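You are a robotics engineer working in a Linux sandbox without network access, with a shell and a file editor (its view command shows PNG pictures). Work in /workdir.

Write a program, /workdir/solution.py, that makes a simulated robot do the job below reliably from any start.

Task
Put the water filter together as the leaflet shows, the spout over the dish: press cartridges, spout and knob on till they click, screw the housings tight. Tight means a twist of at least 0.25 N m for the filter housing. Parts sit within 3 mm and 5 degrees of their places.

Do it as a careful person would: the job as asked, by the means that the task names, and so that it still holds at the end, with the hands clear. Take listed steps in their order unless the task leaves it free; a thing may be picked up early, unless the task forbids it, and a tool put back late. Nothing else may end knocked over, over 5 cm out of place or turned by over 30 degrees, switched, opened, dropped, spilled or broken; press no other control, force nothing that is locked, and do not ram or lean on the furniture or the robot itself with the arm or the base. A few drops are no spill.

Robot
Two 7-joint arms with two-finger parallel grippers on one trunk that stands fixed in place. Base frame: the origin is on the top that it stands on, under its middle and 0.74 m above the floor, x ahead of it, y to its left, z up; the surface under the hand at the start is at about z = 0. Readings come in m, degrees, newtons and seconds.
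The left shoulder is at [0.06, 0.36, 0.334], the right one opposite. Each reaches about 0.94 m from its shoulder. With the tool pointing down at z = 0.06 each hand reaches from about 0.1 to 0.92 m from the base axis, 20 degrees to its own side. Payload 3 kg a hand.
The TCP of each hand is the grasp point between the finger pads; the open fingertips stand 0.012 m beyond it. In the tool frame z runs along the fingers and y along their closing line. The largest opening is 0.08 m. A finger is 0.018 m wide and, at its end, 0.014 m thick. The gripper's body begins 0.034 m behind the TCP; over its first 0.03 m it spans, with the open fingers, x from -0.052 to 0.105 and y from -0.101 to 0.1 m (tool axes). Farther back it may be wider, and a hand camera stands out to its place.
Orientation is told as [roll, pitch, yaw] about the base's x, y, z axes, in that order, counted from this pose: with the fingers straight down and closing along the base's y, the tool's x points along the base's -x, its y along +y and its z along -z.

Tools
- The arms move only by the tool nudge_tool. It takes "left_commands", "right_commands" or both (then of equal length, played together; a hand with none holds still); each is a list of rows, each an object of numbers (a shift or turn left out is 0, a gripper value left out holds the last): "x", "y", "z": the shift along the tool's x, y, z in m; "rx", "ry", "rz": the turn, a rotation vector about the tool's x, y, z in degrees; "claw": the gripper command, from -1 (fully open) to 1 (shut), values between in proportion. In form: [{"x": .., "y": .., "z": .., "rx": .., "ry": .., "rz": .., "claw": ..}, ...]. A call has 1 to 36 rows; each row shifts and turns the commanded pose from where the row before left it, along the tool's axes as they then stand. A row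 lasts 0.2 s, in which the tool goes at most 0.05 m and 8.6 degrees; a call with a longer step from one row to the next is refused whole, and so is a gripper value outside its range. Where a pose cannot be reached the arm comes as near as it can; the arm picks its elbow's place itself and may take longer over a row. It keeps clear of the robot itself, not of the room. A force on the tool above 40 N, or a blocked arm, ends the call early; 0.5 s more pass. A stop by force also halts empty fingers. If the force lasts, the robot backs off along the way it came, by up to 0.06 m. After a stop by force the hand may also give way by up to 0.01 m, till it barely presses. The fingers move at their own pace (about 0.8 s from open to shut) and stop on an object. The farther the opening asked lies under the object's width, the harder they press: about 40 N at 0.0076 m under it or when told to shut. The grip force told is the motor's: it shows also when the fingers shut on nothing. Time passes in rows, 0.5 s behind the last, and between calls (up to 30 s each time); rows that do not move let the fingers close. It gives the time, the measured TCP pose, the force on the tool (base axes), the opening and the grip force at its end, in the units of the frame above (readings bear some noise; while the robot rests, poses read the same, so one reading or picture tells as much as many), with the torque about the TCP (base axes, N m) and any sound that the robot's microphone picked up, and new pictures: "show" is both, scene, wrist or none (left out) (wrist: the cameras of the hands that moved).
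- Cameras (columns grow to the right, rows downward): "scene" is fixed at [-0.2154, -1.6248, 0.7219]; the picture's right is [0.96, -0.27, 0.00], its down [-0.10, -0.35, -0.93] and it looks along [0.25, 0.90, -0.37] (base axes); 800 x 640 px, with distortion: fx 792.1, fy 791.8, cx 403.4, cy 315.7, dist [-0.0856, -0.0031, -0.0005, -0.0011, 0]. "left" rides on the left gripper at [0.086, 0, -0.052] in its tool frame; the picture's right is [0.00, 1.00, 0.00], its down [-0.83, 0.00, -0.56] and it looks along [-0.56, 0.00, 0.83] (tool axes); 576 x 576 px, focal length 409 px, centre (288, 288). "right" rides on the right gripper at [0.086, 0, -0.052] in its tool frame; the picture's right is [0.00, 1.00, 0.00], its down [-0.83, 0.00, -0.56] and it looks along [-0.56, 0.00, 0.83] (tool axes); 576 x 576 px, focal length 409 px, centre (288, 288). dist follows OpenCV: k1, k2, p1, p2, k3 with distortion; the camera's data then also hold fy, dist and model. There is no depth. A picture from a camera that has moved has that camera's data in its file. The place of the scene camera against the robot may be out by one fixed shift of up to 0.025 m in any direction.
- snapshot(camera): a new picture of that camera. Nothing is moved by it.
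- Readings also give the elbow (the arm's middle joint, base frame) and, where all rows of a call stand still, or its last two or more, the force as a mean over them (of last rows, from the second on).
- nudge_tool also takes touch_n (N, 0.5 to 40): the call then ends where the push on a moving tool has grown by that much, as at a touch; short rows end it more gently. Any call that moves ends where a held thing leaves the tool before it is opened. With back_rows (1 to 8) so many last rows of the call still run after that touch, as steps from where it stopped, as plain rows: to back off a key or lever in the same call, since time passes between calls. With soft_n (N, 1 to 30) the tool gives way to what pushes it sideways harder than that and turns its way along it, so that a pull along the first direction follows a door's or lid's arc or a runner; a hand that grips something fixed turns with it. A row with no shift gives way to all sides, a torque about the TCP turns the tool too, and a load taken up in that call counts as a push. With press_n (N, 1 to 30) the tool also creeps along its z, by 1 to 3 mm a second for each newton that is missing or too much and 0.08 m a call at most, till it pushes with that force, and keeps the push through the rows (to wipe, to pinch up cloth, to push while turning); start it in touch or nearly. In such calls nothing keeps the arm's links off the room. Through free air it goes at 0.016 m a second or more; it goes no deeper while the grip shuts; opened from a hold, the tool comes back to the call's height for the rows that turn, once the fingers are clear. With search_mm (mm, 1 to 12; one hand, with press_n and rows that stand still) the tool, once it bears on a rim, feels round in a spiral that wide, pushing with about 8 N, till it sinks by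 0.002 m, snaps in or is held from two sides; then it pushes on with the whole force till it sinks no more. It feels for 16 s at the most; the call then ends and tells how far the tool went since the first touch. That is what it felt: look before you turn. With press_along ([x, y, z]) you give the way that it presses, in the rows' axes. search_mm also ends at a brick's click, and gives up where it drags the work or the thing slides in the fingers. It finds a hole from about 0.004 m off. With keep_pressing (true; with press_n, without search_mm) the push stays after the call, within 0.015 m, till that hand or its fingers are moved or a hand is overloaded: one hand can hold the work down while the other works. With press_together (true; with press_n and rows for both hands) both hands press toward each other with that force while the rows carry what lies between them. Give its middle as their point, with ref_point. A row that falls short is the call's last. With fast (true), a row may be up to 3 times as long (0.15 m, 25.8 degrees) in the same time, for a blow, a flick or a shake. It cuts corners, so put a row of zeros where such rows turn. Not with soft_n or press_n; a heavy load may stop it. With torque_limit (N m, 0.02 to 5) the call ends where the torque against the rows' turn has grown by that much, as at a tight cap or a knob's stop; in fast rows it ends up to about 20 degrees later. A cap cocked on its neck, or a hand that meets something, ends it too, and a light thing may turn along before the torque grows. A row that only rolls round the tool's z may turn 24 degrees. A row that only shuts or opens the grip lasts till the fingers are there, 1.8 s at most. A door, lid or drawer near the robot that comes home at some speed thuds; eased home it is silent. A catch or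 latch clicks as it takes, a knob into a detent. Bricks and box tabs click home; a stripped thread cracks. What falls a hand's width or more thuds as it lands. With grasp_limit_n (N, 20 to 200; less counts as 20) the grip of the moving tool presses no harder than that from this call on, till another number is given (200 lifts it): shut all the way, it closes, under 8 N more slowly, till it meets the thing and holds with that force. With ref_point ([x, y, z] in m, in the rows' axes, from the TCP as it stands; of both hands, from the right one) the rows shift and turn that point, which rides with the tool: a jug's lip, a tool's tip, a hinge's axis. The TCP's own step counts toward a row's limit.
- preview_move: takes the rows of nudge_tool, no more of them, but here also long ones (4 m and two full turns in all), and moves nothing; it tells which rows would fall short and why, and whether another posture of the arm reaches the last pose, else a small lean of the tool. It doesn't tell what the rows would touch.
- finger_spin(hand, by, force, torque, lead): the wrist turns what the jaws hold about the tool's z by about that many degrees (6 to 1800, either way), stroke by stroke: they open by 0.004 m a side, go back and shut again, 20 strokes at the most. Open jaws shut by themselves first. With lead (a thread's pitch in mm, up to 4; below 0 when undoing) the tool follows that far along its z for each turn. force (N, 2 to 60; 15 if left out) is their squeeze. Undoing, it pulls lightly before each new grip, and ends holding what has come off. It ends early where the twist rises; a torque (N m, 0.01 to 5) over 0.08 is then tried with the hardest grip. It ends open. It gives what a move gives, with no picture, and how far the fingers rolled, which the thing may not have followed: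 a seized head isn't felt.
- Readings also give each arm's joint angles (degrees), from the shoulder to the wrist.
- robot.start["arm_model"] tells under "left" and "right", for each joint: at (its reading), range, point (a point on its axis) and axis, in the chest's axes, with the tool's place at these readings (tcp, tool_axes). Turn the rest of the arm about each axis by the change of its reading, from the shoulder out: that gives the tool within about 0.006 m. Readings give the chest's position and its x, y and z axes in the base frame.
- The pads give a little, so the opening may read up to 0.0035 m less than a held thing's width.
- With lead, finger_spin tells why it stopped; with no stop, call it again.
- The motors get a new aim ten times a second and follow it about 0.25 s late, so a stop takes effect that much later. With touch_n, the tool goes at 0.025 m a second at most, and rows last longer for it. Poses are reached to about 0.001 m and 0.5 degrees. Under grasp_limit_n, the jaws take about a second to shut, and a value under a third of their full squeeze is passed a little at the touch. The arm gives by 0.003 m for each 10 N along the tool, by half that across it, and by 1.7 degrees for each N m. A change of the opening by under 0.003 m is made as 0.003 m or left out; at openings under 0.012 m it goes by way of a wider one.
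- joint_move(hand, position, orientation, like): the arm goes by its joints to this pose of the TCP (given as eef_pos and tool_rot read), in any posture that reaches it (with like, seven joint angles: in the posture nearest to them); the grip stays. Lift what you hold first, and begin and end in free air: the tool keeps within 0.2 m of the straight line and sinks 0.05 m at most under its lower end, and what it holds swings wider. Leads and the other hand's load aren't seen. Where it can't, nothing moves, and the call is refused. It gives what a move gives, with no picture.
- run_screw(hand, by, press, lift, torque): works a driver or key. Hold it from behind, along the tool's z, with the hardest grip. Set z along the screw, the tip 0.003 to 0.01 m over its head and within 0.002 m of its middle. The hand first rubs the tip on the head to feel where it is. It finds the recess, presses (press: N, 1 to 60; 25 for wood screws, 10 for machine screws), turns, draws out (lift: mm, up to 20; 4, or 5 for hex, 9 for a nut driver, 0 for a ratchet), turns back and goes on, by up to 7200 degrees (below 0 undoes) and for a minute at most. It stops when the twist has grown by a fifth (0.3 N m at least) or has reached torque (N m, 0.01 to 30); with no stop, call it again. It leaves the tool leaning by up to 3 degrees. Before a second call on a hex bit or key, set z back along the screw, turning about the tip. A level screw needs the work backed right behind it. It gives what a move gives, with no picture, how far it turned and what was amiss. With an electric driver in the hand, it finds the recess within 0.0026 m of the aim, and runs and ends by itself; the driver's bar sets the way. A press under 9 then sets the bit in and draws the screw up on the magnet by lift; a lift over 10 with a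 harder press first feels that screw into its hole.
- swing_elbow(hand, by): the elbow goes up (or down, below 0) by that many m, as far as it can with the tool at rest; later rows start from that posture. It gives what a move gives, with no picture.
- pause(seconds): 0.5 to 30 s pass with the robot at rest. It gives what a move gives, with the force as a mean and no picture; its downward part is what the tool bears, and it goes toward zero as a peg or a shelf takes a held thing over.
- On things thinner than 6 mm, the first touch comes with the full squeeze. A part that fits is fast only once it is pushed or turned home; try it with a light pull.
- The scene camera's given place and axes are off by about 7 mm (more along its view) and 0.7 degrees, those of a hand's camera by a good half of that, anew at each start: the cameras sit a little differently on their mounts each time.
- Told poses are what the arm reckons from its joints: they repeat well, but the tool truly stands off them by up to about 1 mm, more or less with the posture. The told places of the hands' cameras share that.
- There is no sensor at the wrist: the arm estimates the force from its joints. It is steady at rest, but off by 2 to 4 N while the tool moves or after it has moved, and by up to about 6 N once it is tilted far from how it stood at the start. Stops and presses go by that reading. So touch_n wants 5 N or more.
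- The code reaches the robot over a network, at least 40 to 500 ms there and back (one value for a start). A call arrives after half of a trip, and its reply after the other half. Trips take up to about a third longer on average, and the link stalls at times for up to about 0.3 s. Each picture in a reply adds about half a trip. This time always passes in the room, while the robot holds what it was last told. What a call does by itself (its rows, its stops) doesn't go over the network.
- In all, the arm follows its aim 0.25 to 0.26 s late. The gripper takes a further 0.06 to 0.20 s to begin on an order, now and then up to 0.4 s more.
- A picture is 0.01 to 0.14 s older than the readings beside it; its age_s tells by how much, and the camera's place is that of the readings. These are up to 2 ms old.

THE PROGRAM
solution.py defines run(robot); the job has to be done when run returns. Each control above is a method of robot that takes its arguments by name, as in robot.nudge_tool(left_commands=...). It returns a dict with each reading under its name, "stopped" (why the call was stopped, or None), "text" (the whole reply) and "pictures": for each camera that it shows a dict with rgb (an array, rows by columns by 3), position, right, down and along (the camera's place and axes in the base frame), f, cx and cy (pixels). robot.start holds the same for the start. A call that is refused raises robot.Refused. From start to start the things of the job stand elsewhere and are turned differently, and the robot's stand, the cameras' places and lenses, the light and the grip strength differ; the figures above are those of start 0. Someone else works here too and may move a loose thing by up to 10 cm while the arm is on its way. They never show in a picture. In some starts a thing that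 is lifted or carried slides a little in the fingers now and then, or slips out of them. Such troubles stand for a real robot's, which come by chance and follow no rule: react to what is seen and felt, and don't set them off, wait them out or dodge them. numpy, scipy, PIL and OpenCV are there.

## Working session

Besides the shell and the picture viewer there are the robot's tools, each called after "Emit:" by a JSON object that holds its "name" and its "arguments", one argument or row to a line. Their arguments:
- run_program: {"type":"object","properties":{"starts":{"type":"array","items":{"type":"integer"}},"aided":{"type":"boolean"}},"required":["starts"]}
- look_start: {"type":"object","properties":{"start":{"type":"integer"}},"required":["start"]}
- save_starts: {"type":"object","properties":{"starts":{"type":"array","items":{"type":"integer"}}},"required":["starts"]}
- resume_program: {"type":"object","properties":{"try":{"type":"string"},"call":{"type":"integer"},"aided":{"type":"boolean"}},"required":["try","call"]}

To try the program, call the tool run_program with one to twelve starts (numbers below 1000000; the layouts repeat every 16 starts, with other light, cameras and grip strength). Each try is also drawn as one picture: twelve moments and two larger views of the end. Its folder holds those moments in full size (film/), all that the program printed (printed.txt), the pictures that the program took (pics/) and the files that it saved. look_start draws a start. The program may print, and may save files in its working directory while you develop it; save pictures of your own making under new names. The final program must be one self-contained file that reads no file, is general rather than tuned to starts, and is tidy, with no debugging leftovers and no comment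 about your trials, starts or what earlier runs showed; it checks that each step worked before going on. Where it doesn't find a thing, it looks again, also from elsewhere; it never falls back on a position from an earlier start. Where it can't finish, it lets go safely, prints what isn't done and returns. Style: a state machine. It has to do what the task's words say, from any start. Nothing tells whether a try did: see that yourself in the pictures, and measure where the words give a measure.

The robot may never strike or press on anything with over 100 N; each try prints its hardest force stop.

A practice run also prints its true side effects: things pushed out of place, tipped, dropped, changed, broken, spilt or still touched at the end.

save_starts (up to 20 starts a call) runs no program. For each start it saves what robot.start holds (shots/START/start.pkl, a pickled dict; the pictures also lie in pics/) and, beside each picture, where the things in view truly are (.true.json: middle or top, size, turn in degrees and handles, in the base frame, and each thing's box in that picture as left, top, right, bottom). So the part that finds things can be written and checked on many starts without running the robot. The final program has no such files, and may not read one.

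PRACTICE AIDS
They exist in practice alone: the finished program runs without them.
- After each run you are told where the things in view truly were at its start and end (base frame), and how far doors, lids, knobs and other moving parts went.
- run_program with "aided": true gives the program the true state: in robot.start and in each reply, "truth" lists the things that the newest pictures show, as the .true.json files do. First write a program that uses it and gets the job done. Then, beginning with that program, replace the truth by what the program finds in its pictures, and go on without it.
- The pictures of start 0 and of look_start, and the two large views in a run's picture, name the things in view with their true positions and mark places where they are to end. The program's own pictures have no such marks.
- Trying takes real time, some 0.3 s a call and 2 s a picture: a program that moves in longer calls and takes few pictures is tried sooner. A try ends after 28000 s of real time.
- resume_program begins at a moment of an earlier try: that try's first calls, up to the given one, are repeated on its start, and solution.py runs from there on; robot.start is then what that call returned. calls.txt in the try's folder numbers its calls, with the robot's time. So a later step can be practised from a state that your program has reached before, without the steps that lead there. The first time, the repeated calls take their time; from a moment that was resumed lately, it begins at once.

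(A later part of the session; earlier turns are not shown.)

```bash
cd /workdir && cat src/45_shapes.py && ls runs/049_start206/pics | head -80 | tr '\n' ' '
```

```text
# ---------------------------------------------------------------------------
# The things on the table. A part's frame lies in the middle of the end that
# goes down when it is fitted, with z up along its axis.
# ---------------------------------------------------------------------------
DECK, NECK_TOP = 0.030, 0.0525
NECKS = [(0.008, y) for y in (0.140, 0.055, -0.030)]
LABELS = [(-0.041, y) for _, y in NECKS]
RECESS, SPOUT_POST, KNOB_POST = (-0.021, -0.102), (0.034, -0.102), (0.020, -0.158)
UPRIGHT = np.eye(4)
MIXES = {"red": (1, -0.5, -0.5), "green": (-0.5, 1, -0.5), "blue": (-1, 0, 1), "wood": (1, 0, -1),
         "white": GREY, "black": tuple(-share for share in GREY), "busy": GREY}


def rectangle(x, y, z, half_x, half_y):
    return [(x + i * half_x, y + j * half_y, z) for i, j in ((-1, -1), (1, -1), (1, 1), (-1, 1))]


def chamfered(radius, height, foot, head):
    """The profile of a cylinder whose rims are cut back by so much."""
    return [(0, 0), (radius - foot, 0), (radius, foot), (radius, height - head), (radius - head, height), (0, height)]


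class Shape:
    """What a thing looks like: its colour cue, its solids and the ways it can lie (pose, headings)."""

    def __init__(self, name, cue, solids, lies):
        self.name, self.cue, self.solids, self.lies = name, cue, solids, lies
        self.mix, self.signed, self.shiny = MIXES[cue], cue not in ("busy", "white"), False
        self.contrast, self.tolerance = 6 if cue in ("white", "black", "busy") else 10, 0.0006
        corners = np.vstack([solid.corners for solid in solids])
        self.middle = (corners.min(0) + corners.max(0)) / 2

    def creases(self, eye):
        """The lines in view that lie within the outline."""
        return []


class Fixture(Shape):
    """A shape whose outline is a fixed set of lines."""

    def __init__(self, name, cue, solids, headings, lines, inside, outside):
        super().__init__(name, cue, solids, [(UPRIGHT, headings)])
        self.signed, self.lines = False, joined(lines)
        self.inside, self.outside = joined(inside)[0], joined(outside)[0]

    def probes(self, lie):
        """Points that bear the shape's cue, and points round it that don't."""
        return self.inside, self.outside

    def outline(self, eye):
        return self.lines


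class Round(Shape):
    """A turned shape.

    Its profile runs in (radius, z) from the inside of its foot outward, up and inward.
    Seams are circles that show on its flank; plate is the radius of one on its top.
    """

    def __init__(self, name, cue, profile, rolls=True, seams=(), plate=None):
        self.profile, self.seams, self.plate = np.array(profile, float), seams, plate
        self.radius, self.height = self.profile.max(0).tolist()
        self.flipped = shift(z=self.height) @ turn(0, 180)
        self.lying = shift(z=self.radius) @ turn(1, 90) @ shift(z=-self.height / 2)
        super().__init__(name, cue, [post(0, 0, 0, self.height, self.radius)],
                         [(UPRIGHT, [0])] + [(self.lying, range(0, 180, 10))] * rolls)
        size = min(self.radius, self.height / 2)
        spread = circle(0, 0, 0, self.radius - size, 1 if size == self.radius else 24)
        levels = np.linspace(size, self.height - size, 1 + math.ceil((self.height - 2 * size) / size * 1.5))
        self.balls = np.array([(x, y, z, size) for x, y, _ in spread for z in levels])

    def leaning(self, degrees):
        """The pose in which it leans by that much on one of its rims."""
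        pose = turn(1, degrees)
        return moved(pose, -carry(pose, self.solids[0].corners)[:, 2].min() * UP)

    def probes(self, lie):
        if lie is self.lying:
            inside = [trace(rectangle(0, 0, self.radius, self.height / 2 - 0.004, self.radius * share), 0.008)
                      for share in (0.2, 0.75)]
            outside = [trace(rectangle(0, 0, self.radius, self.height / 2 + 0.009, self.radius + 0.007), 0.008)]
        elif lie is self.flipped or self.profile[0, 0] > 0:
            inside = [trace(circle(0, 0, self.height, self.radius - 0.0025), 0.006)]
            outside = [trace(circle(0, 0, self.height, self.radius + step), 0.01) for step in (-0.013, 0.008)]
        else:
            inside = [trace(circle(0, 0, z, self.radius * share), 0.008)
                      for z, share in ((self.height, 0.3), (self.height, 0.75), (self.height / 2, 0.6))]
            outside = [trace(circle(0, 0, self.height, self.radius + 0.008), 0.008)]
        return joined(inside)[0], joined(outside)[0]

    @cached_property
    def outward(self):
        return circle(0, 0, 0, 1, max(24, round(1600 * self.radius)))

    def outline(self, eye):
        """The rims and flanks that part the faces turned to the eye from the others."""
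        out, lines = self.outward, []
        radii, heights = self.profile.T
        facing = ((out @ eye - radii[:-1, None]) * np.diff(heights)[:, None]
                  - ((eye[2] - heights[:-1]) * np.diff(radii))[:, None]) > 0
        for i in range(int(radii[0] == 0), len(facing)):
            if not (self.plate and eye[2] > self.height and heights[i] == self.height):
                way = facing[i - 1].astype(int) - facing[i]
                rim, along = out * radii[i] + UP * heights[i], np.cross(UP, out) * way[:, None]
                lines.append((rim[way != 0], along[way != 0]))
            if heights[i + 1] - heights[i] > 0.004 and np.hypot(*eye[:2]) > radii[i] * 1.05:
                for side in (1, -1):
                    angle = math.atan2(eye[1], eye[0]) + side * math.acos(radii[i] / np.hypot(*eye[:2]))
                    ends = [(radii[i] * math.cos(angle), radii[i] * math.sin(angle), z) for z in heights[i:i + 2]]
                    lines.append(trace(ends[::-side], 0.003, closed=False))
        return joined(lines)

    def creases(self, eye):
        out = self.outward
        front = out[out @ eye > self.radius]
        lines = [(front * radius + UP * z, np.cross(UP, front)) for radius, z in self.seams
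                 if 0.003 < z < self.height - 0.003 or (eye[2] - z) * (z - self.height / 2) > 0]
        if self.plate and eye[2] > self.height:
            lines += [(out * self.plate + UP * self.height, np.cross(UP, out))] * 2
        return lines


class Grille(Round):
    """The dish with its slots, which run along x."""

    def __init__(self, dish):
        super().__init__(dish.name, dish.cue, dish.profile, plate=dish.plate)
        end = circle(0, 0, self.height, 0.00125, 12)[np.arange(-3, 4)]
        self.slots = [np.vstack([end + (half, 0, 0), (end + (half, 0, 0)) * [-1, -1, 1]]) + (0, 0.0058 * row, 0)
                      for row, half in enumerate((0.0101, 0.0153, 0.0179, 0.0187, 0.0179, 0.0153, 0.0101), -3)]
        self.marks = [trace(slot, 0.003) for slot in self.slots]

    def creases(self, eye):
        return super().creases(eye) + self.marks


class Spout(Shape):
    """A collar and a bent tube; the hook points along -x."""

    def __init__(self):
        self.radius, self.height, self.gauge, self.loop = 0.013, 0.15, 0.004, shift(-0.028, 0, 0.118)
        self.collar = Round("collar", "busy", chamfered(self.radius, 0.04, 0.0005, 0.0015))
        self.tube = trace(self.spine(5), 0.003, False)
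        spine = self.spine(30)
        lying = [shift(-0.075, 0, 0.013) @ turn(1, 93.6) @ turn(2, side) for side in (90, -90)]
        super().__init__("spout", "busy", self.collar.solids + [rod(a, b, 0.0045) for a, b in zip(spine, spine[1:])],
                         [(lie, range(0, 360, 5)) for lie in lying] + [(UPRIGHT, range(0, 360, 15))])
        self.shiny, self.tolerance = True, 0.001
        self.balls = np.vstack([self.collar.balls, np.insert(self.tube[0][::3], 3, self.gauge, 1)])

    def spine(self, step):
        """The tube's middle line, with a corner every so many degrees of the hook."""
        hook = origin(self.loop @ turn(1, -np.arange(0, 181, step)) @ shift(0.028))
        return np.vstack([[0, 0, 0.04], hook, hook[-1] - 0.01 * UP])

    def probes(self, lie):
        points, along = (column[::3] for column in self.tube)
        across = np.cross(along, [0, 1, 0]) if lie[2, 2] < 0.5 else np.array([0, 1, 0])
        collar = np.array([(x, 0, z) for x in (-0.007, 0.007) for z in (0.005, 0.015, 0.025, 0.035)])
        outside = [points + 0.013 * across, points - 0.013 * across, collar * [3.2, 1, 1]]
        return carry(lie, np.vstack([points, collar])), carry(lie, np.vstack(outside))

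    def outline(self, eye):
        points, along = self.tube
        across = unit(np.cross(along, eye - points)) * self.gauge
        clear = np.abs((unit(eye - points) * along).sum(1)) < 0.93
        flanks = [((points + side * across)[clear], -side * along[clear]) for side in (1, -1)]
        points, along = joined([self.collar.outline(eye)] + flanks)
        shown = ~np.any([solid.hides(eye, points, 0.02) for solid in self.solids], 0)
        return points[shown], along[shown]


def on_leaflet(*spots):
    """Points of the leaflet's slanted face, given across it and up it."""
    return [(up * 0.5, across, up * 0.866) for across, up in spots]


BASE = Fixture(
    "base", "white",
    [box((-0.058, 0.058), (-0.185, 0.185), (0, DECK)), box((-0.013, 0.013), (-0.208, 0.208), (0, 0.007)),
     post(*SPOUT_POST, DECK, 0.0503, 0.006), post(*KNOB_POST, DECK, 0.044, 0.005)]
    + [post(*neck, DECK, NECK_TOP, 0.0235) for neck in NECKS],
    range(-60, 61, 2),
    [trace(rectangle(0, 0, DECK, 0.058, 0.185), 0.008), trace(circle(*RECESS, DECK, 0.0293, 72), 0.006)]
    + [trace(rectangle(*label, DECK, 0.0097, 0.025), 0.006) for label in LABELS]
    + [trace(circle(*neck, NECK_TOP, 0.020, 72), 0.005) for neck in NECKS],
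    [trace(rectangle(0, 0, DECK, 0.05, 0.177), 0.03)], [trace(rectangle(0, 0, DECK, 0.07, 0.2), 0.03)])
DECK_TOP = box((-0.054, 0.054), (-0.181, 0.181), (DECK - 0.001, DECK))
DECK_MARKS = [post(*RECESS, 0.022, DECK, 0.031)] + [
    box((x - 0.011, x + 0.011), (y - 0.026, y + 0.026), (DECK - 0.001, DECK)) for x, y in LABELS]
RULES = ([trace(on_leaflet((-0.202, up), (0.202, up)), 0.012, False) for up in (0.001, 0.010, 0.097, 0.185)]
         + [trace(on_leaflet((y, 0.010), (y, 0.185)), 0.012, False)
            for y in (-0.21, -0.202, -0.0675, 0.0675, 0.202, 0.21)])
LEAFLET = Fixture(
    "leaflet", "busy", [Solid([(x, y, z) for y in (-0.21, 0.21) for x, z in ((0, 0), (0.153, 0.265), (0.193, 0))])],
    range(-45, 46, 1), RULES, RULES + [trace(on_leaflet((-0.19, 0.045), (0.19, 0.045)), 0.012, False)],
    [trace([(-0.014, -0.21, 0), (-0.014, 0.21, 0)], 0.012, False)]
    + [trace(on_leaflet((y, 0), (y, 0.15)), 0.012, False) for y in (-0.225, 0.225)])
REST = Fixture(
    "spout rest", "wood",
    [box((-0.045, 0.045), (-0.035, 0.035), (0, 0.008)), box((-0.025, 0.025), (-0.006, 0.006), (0, 0.028))],
    range(0, 180, 6), [trace(rectangle(0, 0, 0.008, 0.045, 0.035), 0.005)],
    [trace(rectangle(0, 0, 0.008, 0.04, 0.03), 0.01)], [trace(rectangle(0, 0, 0.008, 0.051, 0.041), 0.01)])

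RING = Round("seal ring", "red", [(0.0249, 0), (0.0293, 0), (0.0293, 0.008), (0.0249, 0.008), (0.0249, 0)], rolls=False)
CARTRIDGES = [Round(f"{colour} cartridge", colour, chamfered(0.0171, 0.085, 0.0008, 0.0006),
                    seams=[(0.0167, 0.0004), (0.0167, 0.0847)]) for colour in ("white", "black", "green")]
HOUSING = Round("housing", "blue", chamfered(0.0282, 0.098, 0.0001, 0.0022), seams=[(0.028, 0.016), (0.028, 0.09)])
DISH = Round("dish", "busy", chamfered(0.028, 0.02, 0.001, 0.001), plate=0.025)
DISH.lies.append((DISH.flipped, [0]))  # Of its plain underside, only the rim stands out.
GRILLE = Grille(DISH)
KNOB = Round("knob", "blue", chamfered(0.0145, 0.026, 0.0002, 0.002))
SPOUT = Spout()
000_left.json 000_left.png 000_right.json 000_right.png 000_scene.json 000_scene.png 011_left.json 011_left.png 014_left.json 014_left.png 016_left.json 016_left.png 018_left.json 018_left.png 021_left.json 021_left.png 024_left.json 024_left.png 026_left.json 026_left.png 032_right.json 032_right.png 035_right.json 035_right.png 037_right.json 037_right.png 039_right.json 039_right.png 042_right.json 042_right.png 045_right.json 045_right.png 047_right.json 047_right.png 051_right.json 051_right.png 056_right.json 056_right.png 060_right.json 060_right.png 069_left.json 069_left.png 073_left.json 073_left.png 076_left.json 076_left.png 082_left.json 082_left.png 090_left.json 090_left.png 097_left.json 097_left.png 106_left.json 106_left.png 119_left.json 119_left.png 123_left.json 123_left.png 128_left.json 128_left.png 139_left.json 139_left.png 146_left.json 146_left.png 148_left.json 148_left.png 150_left.json 150_left.png 153_left.json 153_left.png 155_left.json 155_left.png 157_left.json 157_left.png 159_left.json 159_left.png 161_left.json 161_left.png 163_left.json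 163_left.png 
```

```bash
cd /workdir && cat src/50_finding.py src/64_grips.py; cat dev/rv.py
```

```text
# ---------------------------------------------------------------------------
# Finding things.
# ---------------------------------------------------------------------------
BARE_TABLE, BARE_DECK, KNOWN = range(3)


def brightness(view, hidden):
    """How much brighter each pixel is than the table round it, as a logarithm."""
    grey = view.channel(GREY)
    table = np.where(hidden, np.median(grey[~hidden]) if not hidden.all() else 128, grey)
    small = cv2.resize(np.clip(table, 0, 255).astype(np.uint8), None, fx=0.125, fy=0.125, interpolation=cv2.INTER_AREA)
    window = 2 * int(np.clip(0.012 * view.focal / origin(view.pose)[2], 8, 30)) + 1
    around = cv2.medianBlur(np.pad(small, window, "reflect"), window)[window:-window, window:-window]
    return np.log((grey + 8) / (cv2.resize(around.astype(np.float32), grey.shape[::-1]) + 8))


def cue_map(view, cue, ground):
    """How much each pixel looks like a thing of the given look, from 0 to 1."""
    red, green, blue = np.moveaxis(view.balanced / (view.channel(GREY)[..., None] + 10), -1, 0)
    tint = np.maximum(np.maximum(red, green), blue) - np.minimum(np.minimum(red, green), blue)
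    if cue == "red":
        return ramp(red - np.maximum(green, blue), 0.3, 0.6)
    if cue == "green":
        return ramp(green - np.maximum(red, blue), 0.12, 0.3)
    if cue == "blue":
        return ramp(blue - red, 0.25, 0.45) * ramp(blue - green, 0.05, 0.15)
    if cue == "wood":
        return ramp(green - blue, 0.12, 0.25) * ramp(red - green, 0.6, 0.45) * ramp(red - green, 0, 0.1)
    plain = ramp(tint, 0.4, 0.25)
    if cue == "white":
        bright = ramp(brightness(view, ground != BARE_TABLE), 0.15, 0.35)
        return np.where(ground == BARE_DECK, ramp(red - blue, 0.02, 0.05), bright) * plain
    if cue == "black":
        return ramp(brightness(view, ground != BARE_TABLE), -0.2, -0.5) * plain
    return view.channel(RIPPLE) / 100 * plain


def ground_map(view, solids, base):
    """What each pixel would show with nothing there but the known solids."""
    ground = np.where(view.paint(solids, 3), KNOWN, BARE_TABLE).astype(np.uint8)
    if base is not None:
        marks = [mark.placed(base) for mark in DECK_MARKS] + [solid for solid in solids if solid.high[2] > DECK + 0.001]
        ground[view.paint([DECK_TOP.placed(base)]) > view.paint(marks, 3)] = BARE_DECK
    ground[view.finger_mask > 0] = KNOWN
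    return ground


class Search:
    """Looks for a shape in the pixels that the known solids leave bare."""

    def __init__(self, shape, views, solids, base=None, cell=0.003):
        self.shape, self.views, self.cell = shape, views, cell
        self.grounds = [ground_map(view, solids, base) for view in views]
        self.cues = [cue_map(view, shape.cue, ground).astype(np.float32) for view, ground in zip(views, self.grounds)]
        self.border, self.layers = int(0.36 / cell), {}

    def layer(self, region, height):
        """A map of the level plane at that height: how well the views agree that the shape's look is there."""
        if (region, height) not in self.layers:
            left, right, near, far = region
            size = math.ceil((far - near) / self.cell), math.ceil((right - left) / self.cell)
            plane = np.array([[0, self.cell, left], [self.cell, 0, near], [0, 0, height], [0, 0, 1]])
            total = 0
            for view, cue, ground in zip(self.views, self.cues, self.grounds):
                lens = np.array([[view.focal, 0, view.centre[0]], [0, view.focal, view.centre[1]], [0, 0, 1]])
                warp = lens @ invert(view.pose)[:3] @ plane
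                bare = ground <= (BARE_DECK if height > DECK else BARE_TABLE)
                pair = cv2.warpPerspective(np.dstack([cue * bare, bare]), warp, size,
                                           flags=cv2.INTER_LINEAR | cv2.WARP_INVERSE_MAP)
                rows, columns = np.indices(pair.shape[:2])
                depth = warp[2, 0] * columns + warp[2, 1] * rows + warp[2, 2]
                total = total + pair * (depth > 0.03)[..., None]
            self.layers[region, height] = np.pad(total[..., 0] / (total[..., 1] + 0.1), self.border)
        return self.layers[region, height]

    def peaks(self, region, bed, lie, headings, count):
        inside, outside = self.shape.probes(lie)
        weights = np.repeat(np.float32([1 / len(inside), -1 / len(outside)]), [len(inside), len(outside)])
        points = carry(bed, np.vstack([inside, outside]))
        layers = [self.layer(region, round(z / 0.008) * 0.008) for z in points[:, 2]]
        best = np.full(np.array(layers[0].shape) - 2 * self.border, -1, np.float32)
        best_heading = np.zeros_like(best)
        for heading in headings:
            score = np.zeros_like(best)
            cells = np.round(carry(turn(2, heading), points)[:, :2] / self.cell).astype(int) + self.border
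            for layer, (i, j), weight in zip(layers, cells, weights):
                score += weight * layer[i:i + best.shape[0], j:j + best.shape[1]]
            best_heading[score > best] = heading
            best = np.maximum(best, score)
        for _ in range(count):
            i, j = np.unravel_index(best.argmax(), best.shape)
            place = shift(region[0] + i * self.cell, region[2] + j * self.cell)
            yield float(best[i, j]), place @ turn(2, best_heading[i, j]) @ bed @ lie
            cv2.circle(best, (int(j), int(i)), int(0.025 / self.cell), -1, -1)

    def guesses(self, region, beds, count):
        """The likeliest poses in the region (x from, to, y from, to), so many for each way to lie on each bed."""
        found = [peak for bed in beds for lie in self.shape.lies for peak in self.peaks(region, bed, *lie, count)]
        return [pose for score, pose in sorted(found, key=lambda peak: -peak[0]) if score > 0.25]

    def likeness(self, pose, solids):
        """From 0 to 2: how far the outline runs along edges and parts the shape's look from bare ground."""
        score = total = 0
        for view, cue, ground in zip(self.views, self.cues, self.grounds):
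            _, pixels, normals, creased = visible_outline(view, self.shape, pose, solids)
            scale = view.focal / length(origin(pose) - origin(view.pose))
            edges = find_edges(view, self.shape, pose, solids, max(2.0, 1.5 * self.shape.tolerance * scale))
            parted = sample(cue, pixels - 0.0024 * scale * normals) - sample(cue, pixels + 0.006 * scale * normals)
            bare = ~creased & (sample(ground, pixels) <= BARE_DECK)
            score += (edges.borne(self.shape.tolerance * scale) + parted)[bare].sum()
            total += bare.sum()
        return score / (total + len(self.shape.outline(np.array([0.2, 0.2, 0.3]))[0]) / 2)


def calibrate(views, base, solids):
    """Fits the base's pose and the cameras' errors to the base's edges. Returns the pose and the share borne out."""
    cameras = list({view.camera: None for view in views})
    rough = not all(camera.calibrated for camera in cameras)
    freedom = np.array([0.1, 0.1, 1e-5, 1e-5, 1e-5, 0.3] + ([0.005] * 3 + [0.01] * 3) * len(cameras))
    motion, start = np.zeros(len(freedom)), base
    for k, camera in enumerate(cameras, 1):
        motion[6 * k:6 * k + 6] = [*origin(camera.error), *turn_between(np.eye(4), camera.error)]
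    for reach in (40, 40, 12, 5, 3, 2, 2) if rough else (10, 6, 4, 3, 2, 2):
        matrix = np.diag(1 / freedom ** 2)
        pull, borne, total = -matrix @ motion, 0, 0
        blockers = solids + [solid.placed(base) for solid in BASE.solids]
        for view in views:
            slip = best_slip(view, BASE, base, reach) if reach > 10 else np.zeros(2)
            edges = find_edges(view, BASE, base, blockers, 4 if reach > 10 else reach, slip)
            if len(edges.points) < (110 if reach > 10 else 40):
                continue
            k = cameras.index(view.camera) + 1
            rows = np.zeros((len(edges.points), len(motion)))
            rows[:, :6], rows[:, 6 * k:6 * k + 6] = edges.rows(base), -edges.rows(view.pose)
            weights = edges.weights(reach) / (4 if reach <= 10 else 100)
            matrix += rows.T @ (rows * weights[:, None])
            pull += rows.T @ (edges.offsets * weights)
            borne, total = borne + edges.borne().sum(), total + len(edges.points)
        motion += np.linalg.solve(matrix, pull)
        base = start @ small_motion(motion[:6])
        for k, camera in enumerate(cameras, 1):
            camera.error = small_motion(motion[6 * k:6 * k + 6])
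    for camera in cameras:
        camera.calibrated = True
    return base, borne / max(total, 100)
# ---------------------------------------------------------------------------
# The ways to hold each part.
# ---------------------------------------------------------------------------
@dataclass(eq=False)
class Grip:
    """The tool's pose in the part's frame, the width it holds, and whether the part can be fitted or stood up so."""
    tool: np.ndarray
    width: float
    cost: float
    fits: bool = False
    stands: bool = True

    @property
    def openings(self):
        return min(self.width + 0.022, 0.08), self.width + 0.009


def both_ways(place, tilt, width, cost, fits=False, azimuth=0):
    """Two grips at a place, the hand leaning by the tilt toward -x, with the camera toward the foot or away from it."""
    tool = turn(2, azimuth) @ shift(*place) @ turn(1, -tilt) @ TOOL_DOWN
    return [Grip(tool, width, cost, fits), Grip(tool @ turn(2, 180), width, cost + 0.3 * (tilt > 40), fits)]


def side_grips(shape, heights, tilts, width, lift=0.002, cost=0.0, azimuth=0):
    """Grips across a lying part that leave the palm clear of it; the first height and tilt are the best."""
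    grips = [grip for i, z in enumerate(heights) for tilt in tilts for grip in both_ways(
        (-lift, 0, z), tilt, width, cost + 0.15 * i + abs(tilt - tilts[0]) / 120, azimuth=azimuth)]
    return [grip for grip in grips if clearance(shape.solids, carry_balls(grip.tool, PALM)).min() > -0.002]


RING_WALL = (0.0265, 0.004)


def ring_grips():
    """Across the ring's wall, the fingertips just clear of the table."""
    return [grip for tilt, z in ((0, 0.016), (12, 0.0175), (25, 0.0165), (40, 0.0168))
            for side in ((1, -1) if tilt else (1,))
            for grip in both_ways((0, RING_WALL[0], z), side * tilt, 0.005, tilt / 10, tilt < 20)]


def spout_grips():
    """From the top when it stands; across the collar, tube or hook, as deep as the table allows, when it lies."""
    grips = both_ways((-0.002, 0, 0.125), 0, 0.008, 0, True)
    grips[0].cost += 3  # The hook would hide the collar from the camera.
    grips += side_grips(SPOUT, (0.122, 0.1), (-20, 20, -40, -60), 0.008, 0, 2.0)
    for azimuth, (lie, _) in zip((-90, 90), SPOUT.lies):
        across = (side_grips(SPOUT, [0.02], (90, 100, 80, 110, 70, 122, 135), 0.026, 0.003, 1.0, azimuth)
                  + side_grips(SPOUT, (0.09, 0.105, 0.072, 0.054), (80, 70, 90), 0.008, 0.002, 0, azimuth))
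        for roll in (-10, 10):
            across += side_grips(SPOUT, [0.02], (90, 105, 120), 0.026, 0.003, 2.0, azimuth + roll)
        for bend in (30, 60, 75, 90, 105, 120, 150):
            spot = lie @ SPOUT.loop @ turn(1, -bend) @ shift(0.028)
            plumb = moved(spin(2, math.atan2(spot[1, 2], spot[0, 2])), origin(spot) + 0.002 * UP) @ TOOL_DOWN
            for half, tilt in itertools.product((0, 180), (0, 14, -14)):
                tool = invert(lie) @ plumb @ turn(2, half) @ turn(1, tilt)
                across.append(Grip(tool, 0.008, 2 + bend / 100 + abs(tilt) / 30, stands=False))
        for grip in across:
            lift = 0.0012 - tips_height(lie @ grip.tool, 0.03)
            grips.append(replace(grip, cost=grip.cost - 100 * max(lift, 0)))
            if lift > 0:
                shallow = invert(lie) @ shift(z=lift) @ lie @ grip.tool
                grips.append(replace(grip, tool=shallow, cost=grip.cost + 60 * lift))
    return grips


def cylinder_grips(shape):
    width, top = 2 * shape.radius, shape.height
    if shape in (DISH, KNOB):
        low = 0.0215 if shape is DISH else 0.017
        grips = [grip for tilt in (0, 10, 20, 32, 45, 58) for grip in both_ways(
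            (0, 0, max(low, tilt / 2300) + (tilt > 0) * 0.002), tilt, width, tilt / 30, tilt < 40)]
        return grips + side_grips(shape, [top / 2], (90, 70, 110, 45, 135), width, 0.003, 1.0) + [
            Grip(shape.flipped @ grip.tool, width, grip.cost + 1) for grip in grips]
    if shape is HOUSING:
        grips = both_ways((0, 0, top - 0.006), 0, width - 0.001, 0, True)[:1]
    else:
        grips = (both_ways((0, 0, top - 0.0335), 0, width, 0, True)[:1]
                 + both_ways((0, 0, top - 0.018), 0, width, 1.5, True)[:1]
                 + both_ways((0, 0, top - 0.018), 20, width, 2, True))
    heights = (top - 0.016, top - 0.03, top / 2, 0.03, 0.016)
    by_the_ends = [grip for inset, cost in ((0.008, 2), (0.002, 3))
                   for z, tilts in ((top - inset, (40, 30)), (inset, (140, 150)))
                   for grip in side_grips(shape, [z], tilts, width, 0.004, cost)]
    return grips + side_grips(shape, heights, (48, 60, 75, 90, 105, 120, 132), width) + by_the_ends


GRIPS = {RING: ring_grips(), SPOUT: spout_grips(),
         **{shape: cylinder_grips(shape) for shape in [HOUSING, DISH, KNOB] + CARTRIDGES}}
import sys; sys.path.insert(0,'/workdir/dev')
from lib import *
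import pickle
def rundir(r): return sorted(glob.glob(f'/workdir/runs/{r}*'),key=len)[0]
def getview(r,n):
    d=pickle.load(open(rundir(r)+'/view%03d.pkl'%n,'rb')); p=dict(d['pic']); p['rgb']=cv2.imdecode(p['rgb'],cv2.IMREAD_COLOR)
    c=Camera(); c.error=d['error']; c.calibrated=True; v=View(p,c,d['tool'],d['width']); v.d=d
    W=World()
    for t,P,k in zip(W.things,d['things'],d['seats']): t.put(P); t.seat=None if k is None else W.seats[k]
    part=None if d['part'] is None else W.things[d['part']]
    if d['hold'] is not None: part.put(d['tool']@invert(d['hold']))
    return v,W,part
def getplanner(r,n):
    v,W,part=getview(r,n)
    class R: start=pickle.load(open(rundir(r)+'/start.pkl','rb'))
    arms=[Arm(R,h) for h in('left','right')]
    for a,(p,q) in zip(arms,v.d['arms']): a.pose,a.posture=p,q
    return v,W,part,arms,Planner(W,arms)
def dots(v,shape,pose,solids,im,col=(0,255,255)):
    for q in visible_outline(v,shape,pose,solids)[1]: cv2.circle(im,tuple(np.round(q*16).astype(int)),12,col,-1,cv2.LINE_AA,4)
if __name__=='__main__':
    ims=[]
    for a in sys.argv[2:]:
        r,n=a.split(':') if ':' in a else (sys.argv[1],a); v,W,part=getview(r,int(n)); im=v.rgb[...,::-1].copy()
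        if part is not None and part.pose is not None: dots(v,part.shape,part.pose,W.solids(part),im)
        im=cv2.flip(im,-1) if 0 else im; cv2.putText(im,n+' '+v.d['state'],(5,20),0,0.7,(0,0,255),2); ims.append(im)
    tile(ims,3 if len(ims)!=4 else 2)
```

```bash
cd /workdir && cat src/66_planning.py
```

```text
# ---------------------------------------------------------------------------
# Planning what to move next, with which hand and where to.
# ---------------------------------------------------------------------------
AWKWARD = 6.5
STRADDLE = 0.05
HEADINGS = turn(2, np.arange(0, 360, 15))


@dataclass
class Target:
    """The poses at which a part may be let go, their costs, and from how far above it is lowered."""
    places: np.ndarray
    costs: np.ndarray
    hover: float
    seat: Seat = None


@dataclass
class Transfer:
    arm: Arm
    part: Thing
    tool: np.ndarray
    grip: Grip
    opening: float
    target: Target
    route: Route
    onward: Route


@dataclass
class Push:
    arm: Arm
    part: Thing
    tool: np.ndarray
    offset: np.ndarray
    route: Route
    opening: float = 0.0


@dataclass
class Tamp:
    arm: Arm
    part: Thing
    tool: np.ndarray
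    seat: Seat
    route: Route
    opening: float = STRADDLE


def grip_frames(part):
    """The poses of the part that its grips refer to. A leaning ring is taken at its high side and levelled so."""
    if part.shape is SPOUT:
        return part.pose[None]
    frames = respun(part.pose) @ HEADINGS
    if part.shape is not RING or not 0.5 < part.pose[2, 2] < 0.985:
        return frames
    walls = frames @ shift(0, *RING_WALL)
    walls = walls[np.argsort(-walls[:, 2, 3])[:3]]
    level = spin(2, np.arctan2(-walls[:, 0, 1], walls[:, 1, 1]))
    return moved(level, origin(walls) - 0.001 * UP) @ invert(shift(0, *RING_WALL))


def slid(part, offset):
    """Where a push leaves the part. The spout swings round to trail behind its hook."""
    if part.shape is not SPOUT:
        return moved(part.pose, offset)
    loop, angle = origin(part.pose @ SPOUT.loop), np.angle(complex(*part.pose[:2, 2]) / complex(*offset[:2]))
    swing = 2 * math.atan(math.tan(angle / 2) * math.exp(-length(offset) / 0.11)) - angle
    return moved(spin(2, swing) @ moved(part.pose, -loop), loop + offset)


def in_the_hook(part, tools):
    """The tools with their shut fingertips in the spout's hook, just above the table, and a cost for each."""
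    tools = moved(tools, origin(part.pose @ SPOUT.loop) * [1, 1, 0] - origin(backed(tools, -0.008)))
    return moved(tools, (0.0015 - tips_height(tools, 0))[:, None] * UP), 0


def behind(part, way, tools):
    """The tools with their shut fingertips near the middle of a cylinder's rear end, and a cost for each."""
    tools = moved(tools, part.middle - origin(backed(tools, -0.008)))
    balls = carry_balls(tools, hand_balls(0))
    axis = part.pose[:3, 2] * np.sign(part.pose[:3, 2] @ way)
    ahead = (balls[..., :3] - part.middle) @ axis
    off_axis = balls[..., :3] - part.middle - ahead[..., None] * axis
    hollow = part.shape is HOUSING and part.pose[:3, 2] @ way > 0
    middle, half_width = (part.shape.radius, 0.003) if hollow else (0, part.shape.radius)
    meets = np.abs(length(off_axis) - middle) < balls[..., 3] / 2 + half_width
    ahead = np.where(meets, ahead + balls[..., 3], -1)
    first = ahead > ahead.max(1, keepdims=True) - 0.001
    off_centre = length((off_axis * first[..., None]).sum(1) / first.sum(1)[:, None] * [1, 1, 0.3])
    back = part.shape.height / 2 + 0.006 + np.maximum(ahead.max(1), 0)
    return moved(tools, -back[:, None] * axis), 150 * off_centre


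def release_width(grip):
    return min(grip.width + (0.01 if grip.fits else 0.024), 0.08)


def tightness(balls, tools, solids, offsets):
    """A cost for how closely the hand passes the solids at these poses, and shifted from them; infinite on contact."""
    costs = np.zeros(len(tools))
    for offset in offsets:
        live = np.flatnonzero(np.isfinite(costs))
        gaps = clearance(solids, carry_balls(offset(tools[live]), balls), 0.015)
        costs[live] += np.where(gaps.min(-1, initial=1) > 0.0003, 0.04 * ((1 - gaps / 0.015) ** 2).sum(-1), np.inf)
    return costs


def from_above(top):
    return [lambda tools, rise=rise: moved(tools, rise * UP) for rise in (0, 0.012, top / 2, top)]


def backing_off():
    return [lambda tools, distance=distance: backed(tools, distance) for distance in (0, 0.02, RETREAT)]


def arm_costs(arm, tools, costs, solids, most=100):
    """Adds the strain of the best clear posture to the lowest costs; the others become infinite."""
    reach = length(origin(backed(tools, 0.207)) - arm.chain.shoulder)
    costs = np.where((reach > 0.18) & (reach < 0.8) & ~near_body(tools), costs, np.inf)
    best = np.argsort(costs + 4 * np.maximum(np.abs(reach - 0.52) - 0.15, 0))[:min(most, np.isfinite(costs).sum())]
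    total = np.full(len(tools), np.inf)
    if len(best):
        postures = arm.chain.solve(tools[best], 30)
        strains = arm.chain.strain(postures)
        usable = np.isfinite(strains) & (strains <= np.sort(strains, 1)[:, 15:16])
        usable[usable] = clearance(solids, arm.link_balls(postures[usable])).min(-1) > 0
        strains = np.where(usable, strains, np.inf)
        easiest = np.argsort(strains, 1)[:, :3]
        postures = np.nan_to_num(np.take_along_axis(postures, easiest[..., None], 1))
        entries = moved(tools[best], APPROACH * UP)
        way_out = np.stack([tools[best], entries, in_the_open(entries, 0)], 1)[:, None]
        on_the_way = arm.chain.strain(arm.chain.follow(postures, way_out)).max(-1)
        total[best] = costs[best] + np.maximum(np.take_along_axis(strains, easiest, 1), on_the_way).min(1)
    return total


def cheapest(costs, count):
    return np.argsort(costs)[:min(count, np.isfinite(costs).sum())]


class Planner:
    def __init__(self, world, arms):
        self.world, self.arms = world, arms
        self.failures, self.dice = [], np.random.default_rng(0)

    def solids(self, *without):
        return self.world.solids(*without) + self.world.bounds()

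    def note_failure(self, arm, tool):
        self.failures.append((arm, tool))

    def bad_luck(self, arm, tools):
        """A cost for poses like those that have gone wrong."""
        costs = np.zeros(len(tools))
        for failed_arm, failed in self.failures:
            if failed_arm is arm:
                near = length(origin(tools) - origin(failed)) < 0.02
                costs += near * np.where(length(turn_between(failed, tools)) < 0.4, 2.4, 0.6)
        return np.where(costs > 5, np.inf, costs)

    def effort(self, arm, tools):
        return self.bad_luck(arm, tools) + 0.4 * arm.parked + 0.1 * length(turn_between(arm.pose, tools))

    def route(self, arm, entry, end, balls, solids, start=None, posture=None, loaded=False):
        start, posture = (arm.pose, arm.posture) if start is None else (start, posture)
        best = find_route(arm, start, posture, entry, end, balls, solids)
        if best is None or not loaded and best.cost > 3:
            hop = find_hop(arm, start, posture, entry, end, balls, solids)
            if hop is not None and (best is None or hop.cost < best.cost):
                hop.cost += 3 * loaded
                return hop
        return best

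    def way_home(self, arm):
        """The route to where the arm waits; from a tight spot, by way of a pose nearby that has one. Or None."""
        balls, solids = hand_balls(arm.width), self.solids()
        route = None if arm.stuck else self.route(arm, arm.park, arm.park, balls, solids)
        if route:
            return route
        steps = self.dice.uniform(-1, 1, (150, 6)) * [0.12, 0.12, 0.05, 0.5, 0.5, 0.5] + [0, 0, 0.05, 0, 0, 0]
        paths = np.array([[moved(arm.pose @ small_motion(share * step * [0, 0, 0, 1, 1, 1]), share * step[:3])
                           for share in np.arange(1, 9) / 8] for step in steps])
        margin = min(clearance(solids, carry_balls(arm.pose, balls)).min(), 0) - 0.002
        postures, costs = follow_clear(arm, arm.posture, paths, balls, solids, margin)
        for i in np.flatnonzero(costs == 0)[:25]:
            route = self.route(arm, arm.park, arm.park, balls, solids, paths[i, -1], postures[i, -1])
            if route:
                return replace(route, legs=[paths[i]] + route.legs)
        return None

    def ways_to(self, arms, tools, costs, rise, width, solids):
        """Yields an arm, a pose and the route to so far above it, the best first."""
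        options = [(cost, arm, tool) for arm in arms for cost, tool in zip(arm_costs(
            arm, tools, costs + self.effort(arm, tools), solids), tools) if np.isfinite(cost)]
        for _, arm, tool in sorted(options, key=lambda option: option[0])[:14]:
            route = self.route(arm, moved(tool, rise * UP), tool, hand_balls(width), solids)
            if route:
                yield arm, tool, route

    def viewpoint(self, arms, point, distance, leans, taken=()):
        """An arm, its pose and its route for a clear view of the point, unlike the views already taken; or None."""
        solids = self.solids()
        heading, lean, back = grid(np.arange(0, 360, 30), (0, 17, 34, 51, 68), (1, 1.35))
        rotations = turn(2, heading) @ turn(1, lean) @ TOOL_DOWN
        cameras = rotations @ Camera.MOUNT
        eyes = point - (back * distance)[:, None] * cameras[:, :3, 2]
        tools = moved(rotations, eyes - origin(cameras))
        hidden = [any(solid.hides(eye, point[None], 0.06)[0] for solid in solids) for eye in eyes]
        costs = 8.0 * np.array(hidden) + 4 * ~np.isin(lean, leans) + 4 * (back > 1)
        costs += 5 * tightness(hand_balls(0.08) + [0, 0, 0, 0.015], tools, solids, backing_off())
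        for view in taken:
            costs += 4 * np.exp(-length(turn_between(view.tool, tools)) ** 2)
            costs += 4 * np.exp(-(length(eyes - origin(view.pose)) / (0.35 * distance)) ** 2)
        return next(self.ways_to(arms, tools, costs, 0, 0.08, solids), None)

    # Where a part may go.

    def spots(self, part, room, solids):
        """Free places on the table, spread out, the handiest first."""
        middle = origin(self.world.base.pose)
        points = np.stack(grid(np.arange(0.19, 0.62, 0.02), middle[1] + np.arange(-0.42, 0.53, 0.02), [0.015]), -1)
        solids = [solid for solid in solids if solid is not TABLE] + self.world.ghosts(None)
        gaps = clearance(solids, np.insert(points, 3, 0, 1), 0.16)
        reach = length(from_column(points))
        costs = 2 * length(points - part.middle) + length(points - middle) + 25 * np.maximum(room + 0.04 - gaps, 0)
        costs += 8 * np.maximum(points[:, 0] - middle[0] - 0.12, 0)  # From back there a part may roll out of reach.
        costs = np.where((gaps > room) & (reach > 0.32) & (reach < 0.62), costs, np.inf)
        chosen = []
        while len(chosen) < 8 and np.isfinite(costs).any():
            i = costs.argmin()
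            chosen.append((points[i] * [1, 1, 0], costs[i]))
            costs[length(points - points[i]) < 0.1] = np.inf
        return chosen

    def on_table(self, part, lies, room, solids):
        """The target of setting the part down in the open in one of these ways (pose, cost)."""
        spots, places, costs = self.spots(part, room, solids), [], []
        for lie, extra in lies:
            places.append(np.reshape([moved(HEADINGS @ lie, spot) for spot, _ in spots], (-1, 4, 4)))
            costs.append(np.repeat([cost + extra for _, cost in spots], len(HEADINGS)))
            if spots and abs(lie[2, 2]) < 0.2:
                costs[-1] += 2 * self.upending(part, lie, places[-1], solids + self.world.ghosts(part))
        return Target(np.concatenate(places), np.concatenate(costs), 0.035)

    def upending(self, part, lie, places, solids):
        """A cost for how awkward it would be to stand the part up from each of these places."""
        grips = [grip for grip in GRIPS[part.shape]
                 if grip.stands and 0.15 < -grip.tool[2, 2] < 0.72 and (lie @ grip.tool)[2, 2] < -0.6]
        grips = sorted(grips, key=lambda grip: grip.cost)[:6]
        tools = np.concatenate([places @ grip.tool for grip in grips])
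        costs = np.repeat([3 * max(0.45 + grip.tool[2, 2], 0) for grip in grips], len(places))
        costs = costs + tightness(hand_balls(grips[0].openings[0]), tools, solids, from_above(APPROACH))
        costs = [arm_costs(arm, tools, costs, solids, len(tools)) for arm in self.arms]
        return np.minimum(np.reshape(costs, (-1, len(places))).min(0), 6)

    def fallbacks(self, part, solids):
        """For a part that can't be brought to its target: the open table, then the place that it came from."""
        yield self.on_table(part, [(UPRIGHT, 0)] + [(lie, 1) for lie, _ in part.shape.lies], 0.07, solids)
        yield Target(part.pose[None], np.zeros(1), 0.035)

    def at_seat(self, seat):
        pose = moved(self.world.seat_pose(seat), seat.let_go * UP)
        places = pose[None] if seat.shape is SPOUT else pose @ HEADINGS
        return Target(places, np.zeros(len(places)), seat.hover, seat)

    def taken(self, part, target, without):
        """Whether another loose part lies in the way down to the seat."""
        solids = [solid for other in self.world.loose() if other not in (part, *without) for solid in other.solids]
        poses = moved(target.places[0], np.linspace(-target.seat.let_go, target.hover, 8)[:, None] * UP)
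        return clearance(solids, carry_balls(poses, part.shape.balls)).min() < 0

    # How to hold it at both ends.

    def picks(self, part, grips, solids):
        """The grips that the hand has room for, as arrays: grip's index, tool's pose, opening, cost."""
        poses = grip_frames(part)
        lifted = carry_balls(moved(part.pose, np.arange(0.006, 0.06, 0.006)[:, None] * UP), part.shape.balls)
        free = clearance(solids, lifted).min() > -0.005 or self.world.stuck_on(part) is not None
        solids, rows = solids + part.solids * (part.shape is SPOUT), []
        for i, grip in enumerate(grips):
            tools = poses @ grip.tool
            usable = (tools[:, 2, 2] < 0.05) & free
            for extra, opening in zip((0, 0.6), grip.openings):
                live = np.flatnonzero(usable)
                costs = tightness(hand_balls(opening), tools[live], solids, from_above(APPROACH)) if len(live) else []
                rows += [(i, tools[k], opening, grip.cost + extra + cost + 3 * abs(tools[k, 2, 1]))
                         for k, cost in zip(live, costs) if np.isfinite(cost)]
                usable[live[np.isfinite(costs)]] = False
        return [np.array(column) for column in zip(*rows)]

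    def placings(self, arm, part, hold, grip, target, solids):
        """The cost of each of the target's places for a part that is held so (the tool's pose in its frame)."""
        tools = target.places @ hold
        costs = target.costs + self.bad_luck(arm, tools) + np.where(tools[:, 2, 2] < 0.1, 0, np.inf)
        costs += np.where(grip.stands | (target.places[:, 2, 2] < 0.8), 0, np.inf)
        costs += 8 * np.maximum(tools[:, 2, 2] + 0.5, 0) * (part.shape is not SPOUT)
        for width, offsets in ((grip.width, from_above(target.hover)), (release_width(grip), backing_off())):
            live = np.isfinite(costs)
            costs[live] += tightness(hand_balls(width), tools[live], solids, offsets)
        if target.seat and part.shape is HOUSING:
            costs += tightness(hand_balls(grip.width + 0.008), tools, solids, from_above(0.02)).max()
        return arm_costs(arm, tools, costs, solids)

    def carry_route(self, arm, part, hold, grip, target, costs, solids, start=None, posture=None):
        """The best place for the held part and the route there, or None."""
        tools = target.places @ hold
        balls = np.vstack([hand_balls(grip.width), carry_balls(invert(hold), part.shape.balls)])
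        now = arm.pose if start is None else start
        costs = costs + 0.3 * length(turn_between(now, tools))
        found = []
        for i in cheapest(costs, 10):
            route = self.route(arm, moved(tools[i], target.hover * UP), tools[i], balls, solids, start, posture, True)
            if route is not None:
                found.append((costs[i] + route.cost, target.places[i], route))
                if len(found) > 2 or found[-1][0] < 2 * costs[i] + 1:
                    break
        return min(found, key=lambda entry: entry[0])[1:] if found else None

    def transfer(self, part, target, without, routed=True, limit=np.inf):
        """The best way to bring the part to the target, or None. Unless routed, tells only whether there is room."""
        solids = self.solids(part, *without)
        grips = [grip for grip in GRIPS[part.shape] if grip.fits or not target.seat]
        picks = self.picks(part, grips, solids)
        if not picks or not len(target.places) or target.seat and self.taken(part, target, without):
            return None
        indices, tools, openings, costs = picks
        placing, options = {}, []
        for arm in self.arms:
            fetching = arm_costs(arm, tools, costs + self.effort(arm, tools), solids, 250)
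            usable = 0
            for i in dict.fromkeys(indices[cheapest(fetching, len(fetching))]):
                placing[arm, i] = self.placings(arm, part, grips[i].tool, grips[i], target, solids)
                if np.isfinite(placing[arm, i]).any():
                    if not routed:
                        return True
                    options += [(fetching[k] + placing[arm, i].min() + 0.3 * rank, arm, k)
                                for rank, k in enumerate(cheapest(np.where(indices == i, fetching, np.inf), 5))]
                    usable += 1
                    if usable > 6:
                        break
        options = sorted((option for option in options if option[0] < limit), key=lambda option: option[0])
        for _, arm, k in options[:20]:
            grip, lifted = grips[indices[k]], moved(tools[k], APPROACH * UP)
            route = self.route(arm, lifted, tools[k], hand_balls(openings[k]), solids + part.solids)
            if route is None:
                continue
            posture = arm.chain.follow(route.posture, straight(tools[k], lifted, 3))[-1]
            costs = placing[arm, indices[k]]
            found = self.carry_route(arm, part, grip.tool, grip, target, costs, solids, lifted, posture)
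            if found:
                return Transfer(arm, part, tools[k], grip, openings[k], target, route, found[1])
        return None

    # What can be done with a part.

    def tamp(self, ring, seat, without):
        """Presses down a ring that sticks round its neck, with one finger on its high side."""
        solids = self.solids(ring, *without)
        tools = self.world.seat_pose(seat) @ HEADINGS @ shift(z=RING.height + 0.012) @ TOOL_DOWN
        costs = 4 * np.abs(tools[:, :2, 0] @ unit(ring.pose[:2, 2]))
        costs += tightness(hand_balls(STRADDLE + 0.002), tools, solids, from_above(APPROACH))
        for arm, tool, route in self.ways_to(self.arms, moved(tools, 0.028 * UP), costs, APPROACH, STRADDLE, solids):
            return Tamp(arm, ring, tool, seat, route)
        return None

    def advance(self, part, without=(), routed=True):
        """Fits an upright part; stands a lying one up; lays one down that stands on its head."""
        if part.shape is RING and self.world.stuck_on(part):
            return self.tamp(part, self.world.stuck_on(part), without)
        if upright(part.pose):
            plans = (self.transfer(part, self.at_seat(seat), without, routed) for seat in self.world.seats_for(part))
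            return next((plan for plan in plans if plan), None)
        if part.pose[2, 2] < -0.8:
            lies = [(part.shape.lying, 0)] + [(part.shape.leaning(90 + lean), 2) for lean in (25, -25)]
        else:
            lies = [(UPRIGHT, 0)] + [(part.shape.leaning(lean), 2) for lean in (25, -25) if part.shape in (KNOB, DISH)]
        target = self.on_table(part, lies, 0.065, self.solids(part, *without))
        limit = np.inf if part.set_aside or part.shape is SPOUT else AWKWARD
        return self.transfer(part, target, without, routed, limit)

    def set_aside(self, part, without=(), routed=True):
        """Moves a part into the open, lying as it does."""
        if part.set_aside > 3:
            return None
        pose = part.pose if part.shape is SPOUT else respun(part.pose)
        lie = max((lie for lie, _ in part.shape.lies), key=lambda lie: lie[2, :3] @ pose[2, :3])
        stands = upright(part.pose) and part.shape is not SPOUT
        room = 0.045 + (part.shape.radius if stands else part.shape.height / 2)
        return self.transfer(part, self.on_table(part, [(lie, 0)], room, self.solids(*without)), without, routed)

    def push(self, part, without=(), routed=True, farthest=0.3, most_skew=15):
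        """Slides a lying part till there is room to take it: a cylinder along its axis, the spout by its hook."""
        if part.shape.height < 0.05 or abs(part.pose[2, 2]) > 0.3 or part.set_aside > 6:
            return None
        solids, probe = self.solids(part, *without), Thing(part.shape)
        axis = unit(part.pose[:3, 2] * [1, 1, 0])
        if part.shape is SPOUT:
            ways = [way for way in HEADINGS[::2, :3, 0] if way @ axis > -0.1]
        else:
            lines = (axis, *self.world.base.pose[:3, :2].T)
            ways = [side * way for way in lines for side in (1, -1) if abs(way @ axis) > np.cos(np.radians(most_skew))]
        for distance in np.arange(0.03, farthest, 0.02):
            for way in list(ways):
                probe.put(slid(part, distance * way))
                ends = moved(np.stack([probe.pose, slid(part, (distance + 0.015) * way)]), 0.004 * UP)
                blocked = clearance(solids, carry_balls(ends, part.shape.balls)).min() < -0.004
                if blocked or probe.middle[0] < 0.08 or abs(probe.middle[1] - self.world.base.middle[1]) > 0.52:
                    ways = [other for other in ways if other is not way]
                elif self.can_take(probe, solids):
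                    plan = self.pushing(part, way, distance + (0.025 if part.shape is SPOUT else 0.015), solids)
                    if plan:
                        return plan
                    ways = [other for other in ways if other is not way]
        return None

    def pushing(self, part, way, distance, solids):
        """The best way to slide the part so far."""
        lean, azimuth, roll = grid((0, 15, 30, 42, 52, 60), np.arange(0, 360, 22.5), np.arange(0, 360, 22.5))
        tools = turn(2, np.degrees(math.atan2(way[1], way[0])) + azimuth) @ turn(1, lean) @ turn(2, roll) @ TOOL_DOWN
        tools = tools[(lean > 0) | (azimuth == 0)]
        tools, costs = in_the_hook(part, tools) if part.shape is SPOUT else behind(part, way, tools)
        along = [lambda tools, share=share: moved(tools, share * distance * way) for share in np.linspace(0.1, 1, 10)]
        costs += (tightness(hand_balls(0), tools, solids + part.solids, from_above(APPROACH))
                  + tightness(hand_balls(0), tools, solids, along) / 3 + 3 * (1 + tools[:, 2, 2]))
        for arm, tool, route in self.ways_to(self.arms, tools, costs, APPROACH, 0, solids + part.solids):
            stroke = line(tool, moved(tool, distance * way))
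            _, blocked = follow_clear(arm, route.posture, stroke[None], PALM, solids, 0)
            if not blocked[0]:
                return Push(arm, part, tool, (distance + 0.006) * way, route)
        return None

    # Which of them comes next.

    def can_take(self, part, solids):
        picks = self.picks(part, GRIPS[part.shape], solids)
        return bool(picks) and any(np.isfinite(arm_costs(arm, picks[1], picks[3], solids)).any() for arm in self.arms)

    def shut_in(self, part):
        """Whether the parts that are fitted before it would leave the hands no room to take it."""
        return not self.can_take(part, self.solids(*self.world.loose()) + self.world.ghosts(part))

    def in_the_way(self, part, action):
        """The fewest loose parts that must go before the action can be done; None if that wouldn't help."""
        others = sorted((other for other in self.world.loose() if other is not part),
                        key=lambda other: -length(other.middle - part.middle))
        if not action(part, others, False):
            return None
        for other in list(others):
            rest = [kept for kept in others if kept is not other]
            others = rest if action(part, rest, False) else others
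        return others[::-1]

    def free_up(self, part, actions, depth=2):
        """The first of the actions that can be done, or else the first step toward making room for one."""
        for action in actions:
            plan = action(part)
            if not plan and depth:
                plans = (self.free_up(other, (self.set_aside, self.push), depth - 1)
                         for other in self.in_the_way(part, action) or [])
                plan = next((plan for plan in plans if plan), None)
            if plan:
                return plan
        return None

    def next_plan(self):
        """Parts that would get shut in come first. Long and skew pushes, which may turn a part, are last resorts."""
        clearing = (self.set_aside, partial(self.push, farthest=0.08), self.push, partial(self.push, most_skew=37))
        due = self.world.due()
        if due[0].shape is not RING:
            for part in self.world.loose():
                plan = self.shut_in(part) and self.free_up(part, clearing)
                if plan:
                    return plan
        due.sort(key=lambda part: (not upright(part.pose), length(part.middle - self.world.base.middle)))
        plans = itertools.chain((self.advance(part) for part in due),
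                                (self.free_up(part, (self.advance, *clearing)) for part in due))
        return next((plan for plan in plans if plan), None)
```

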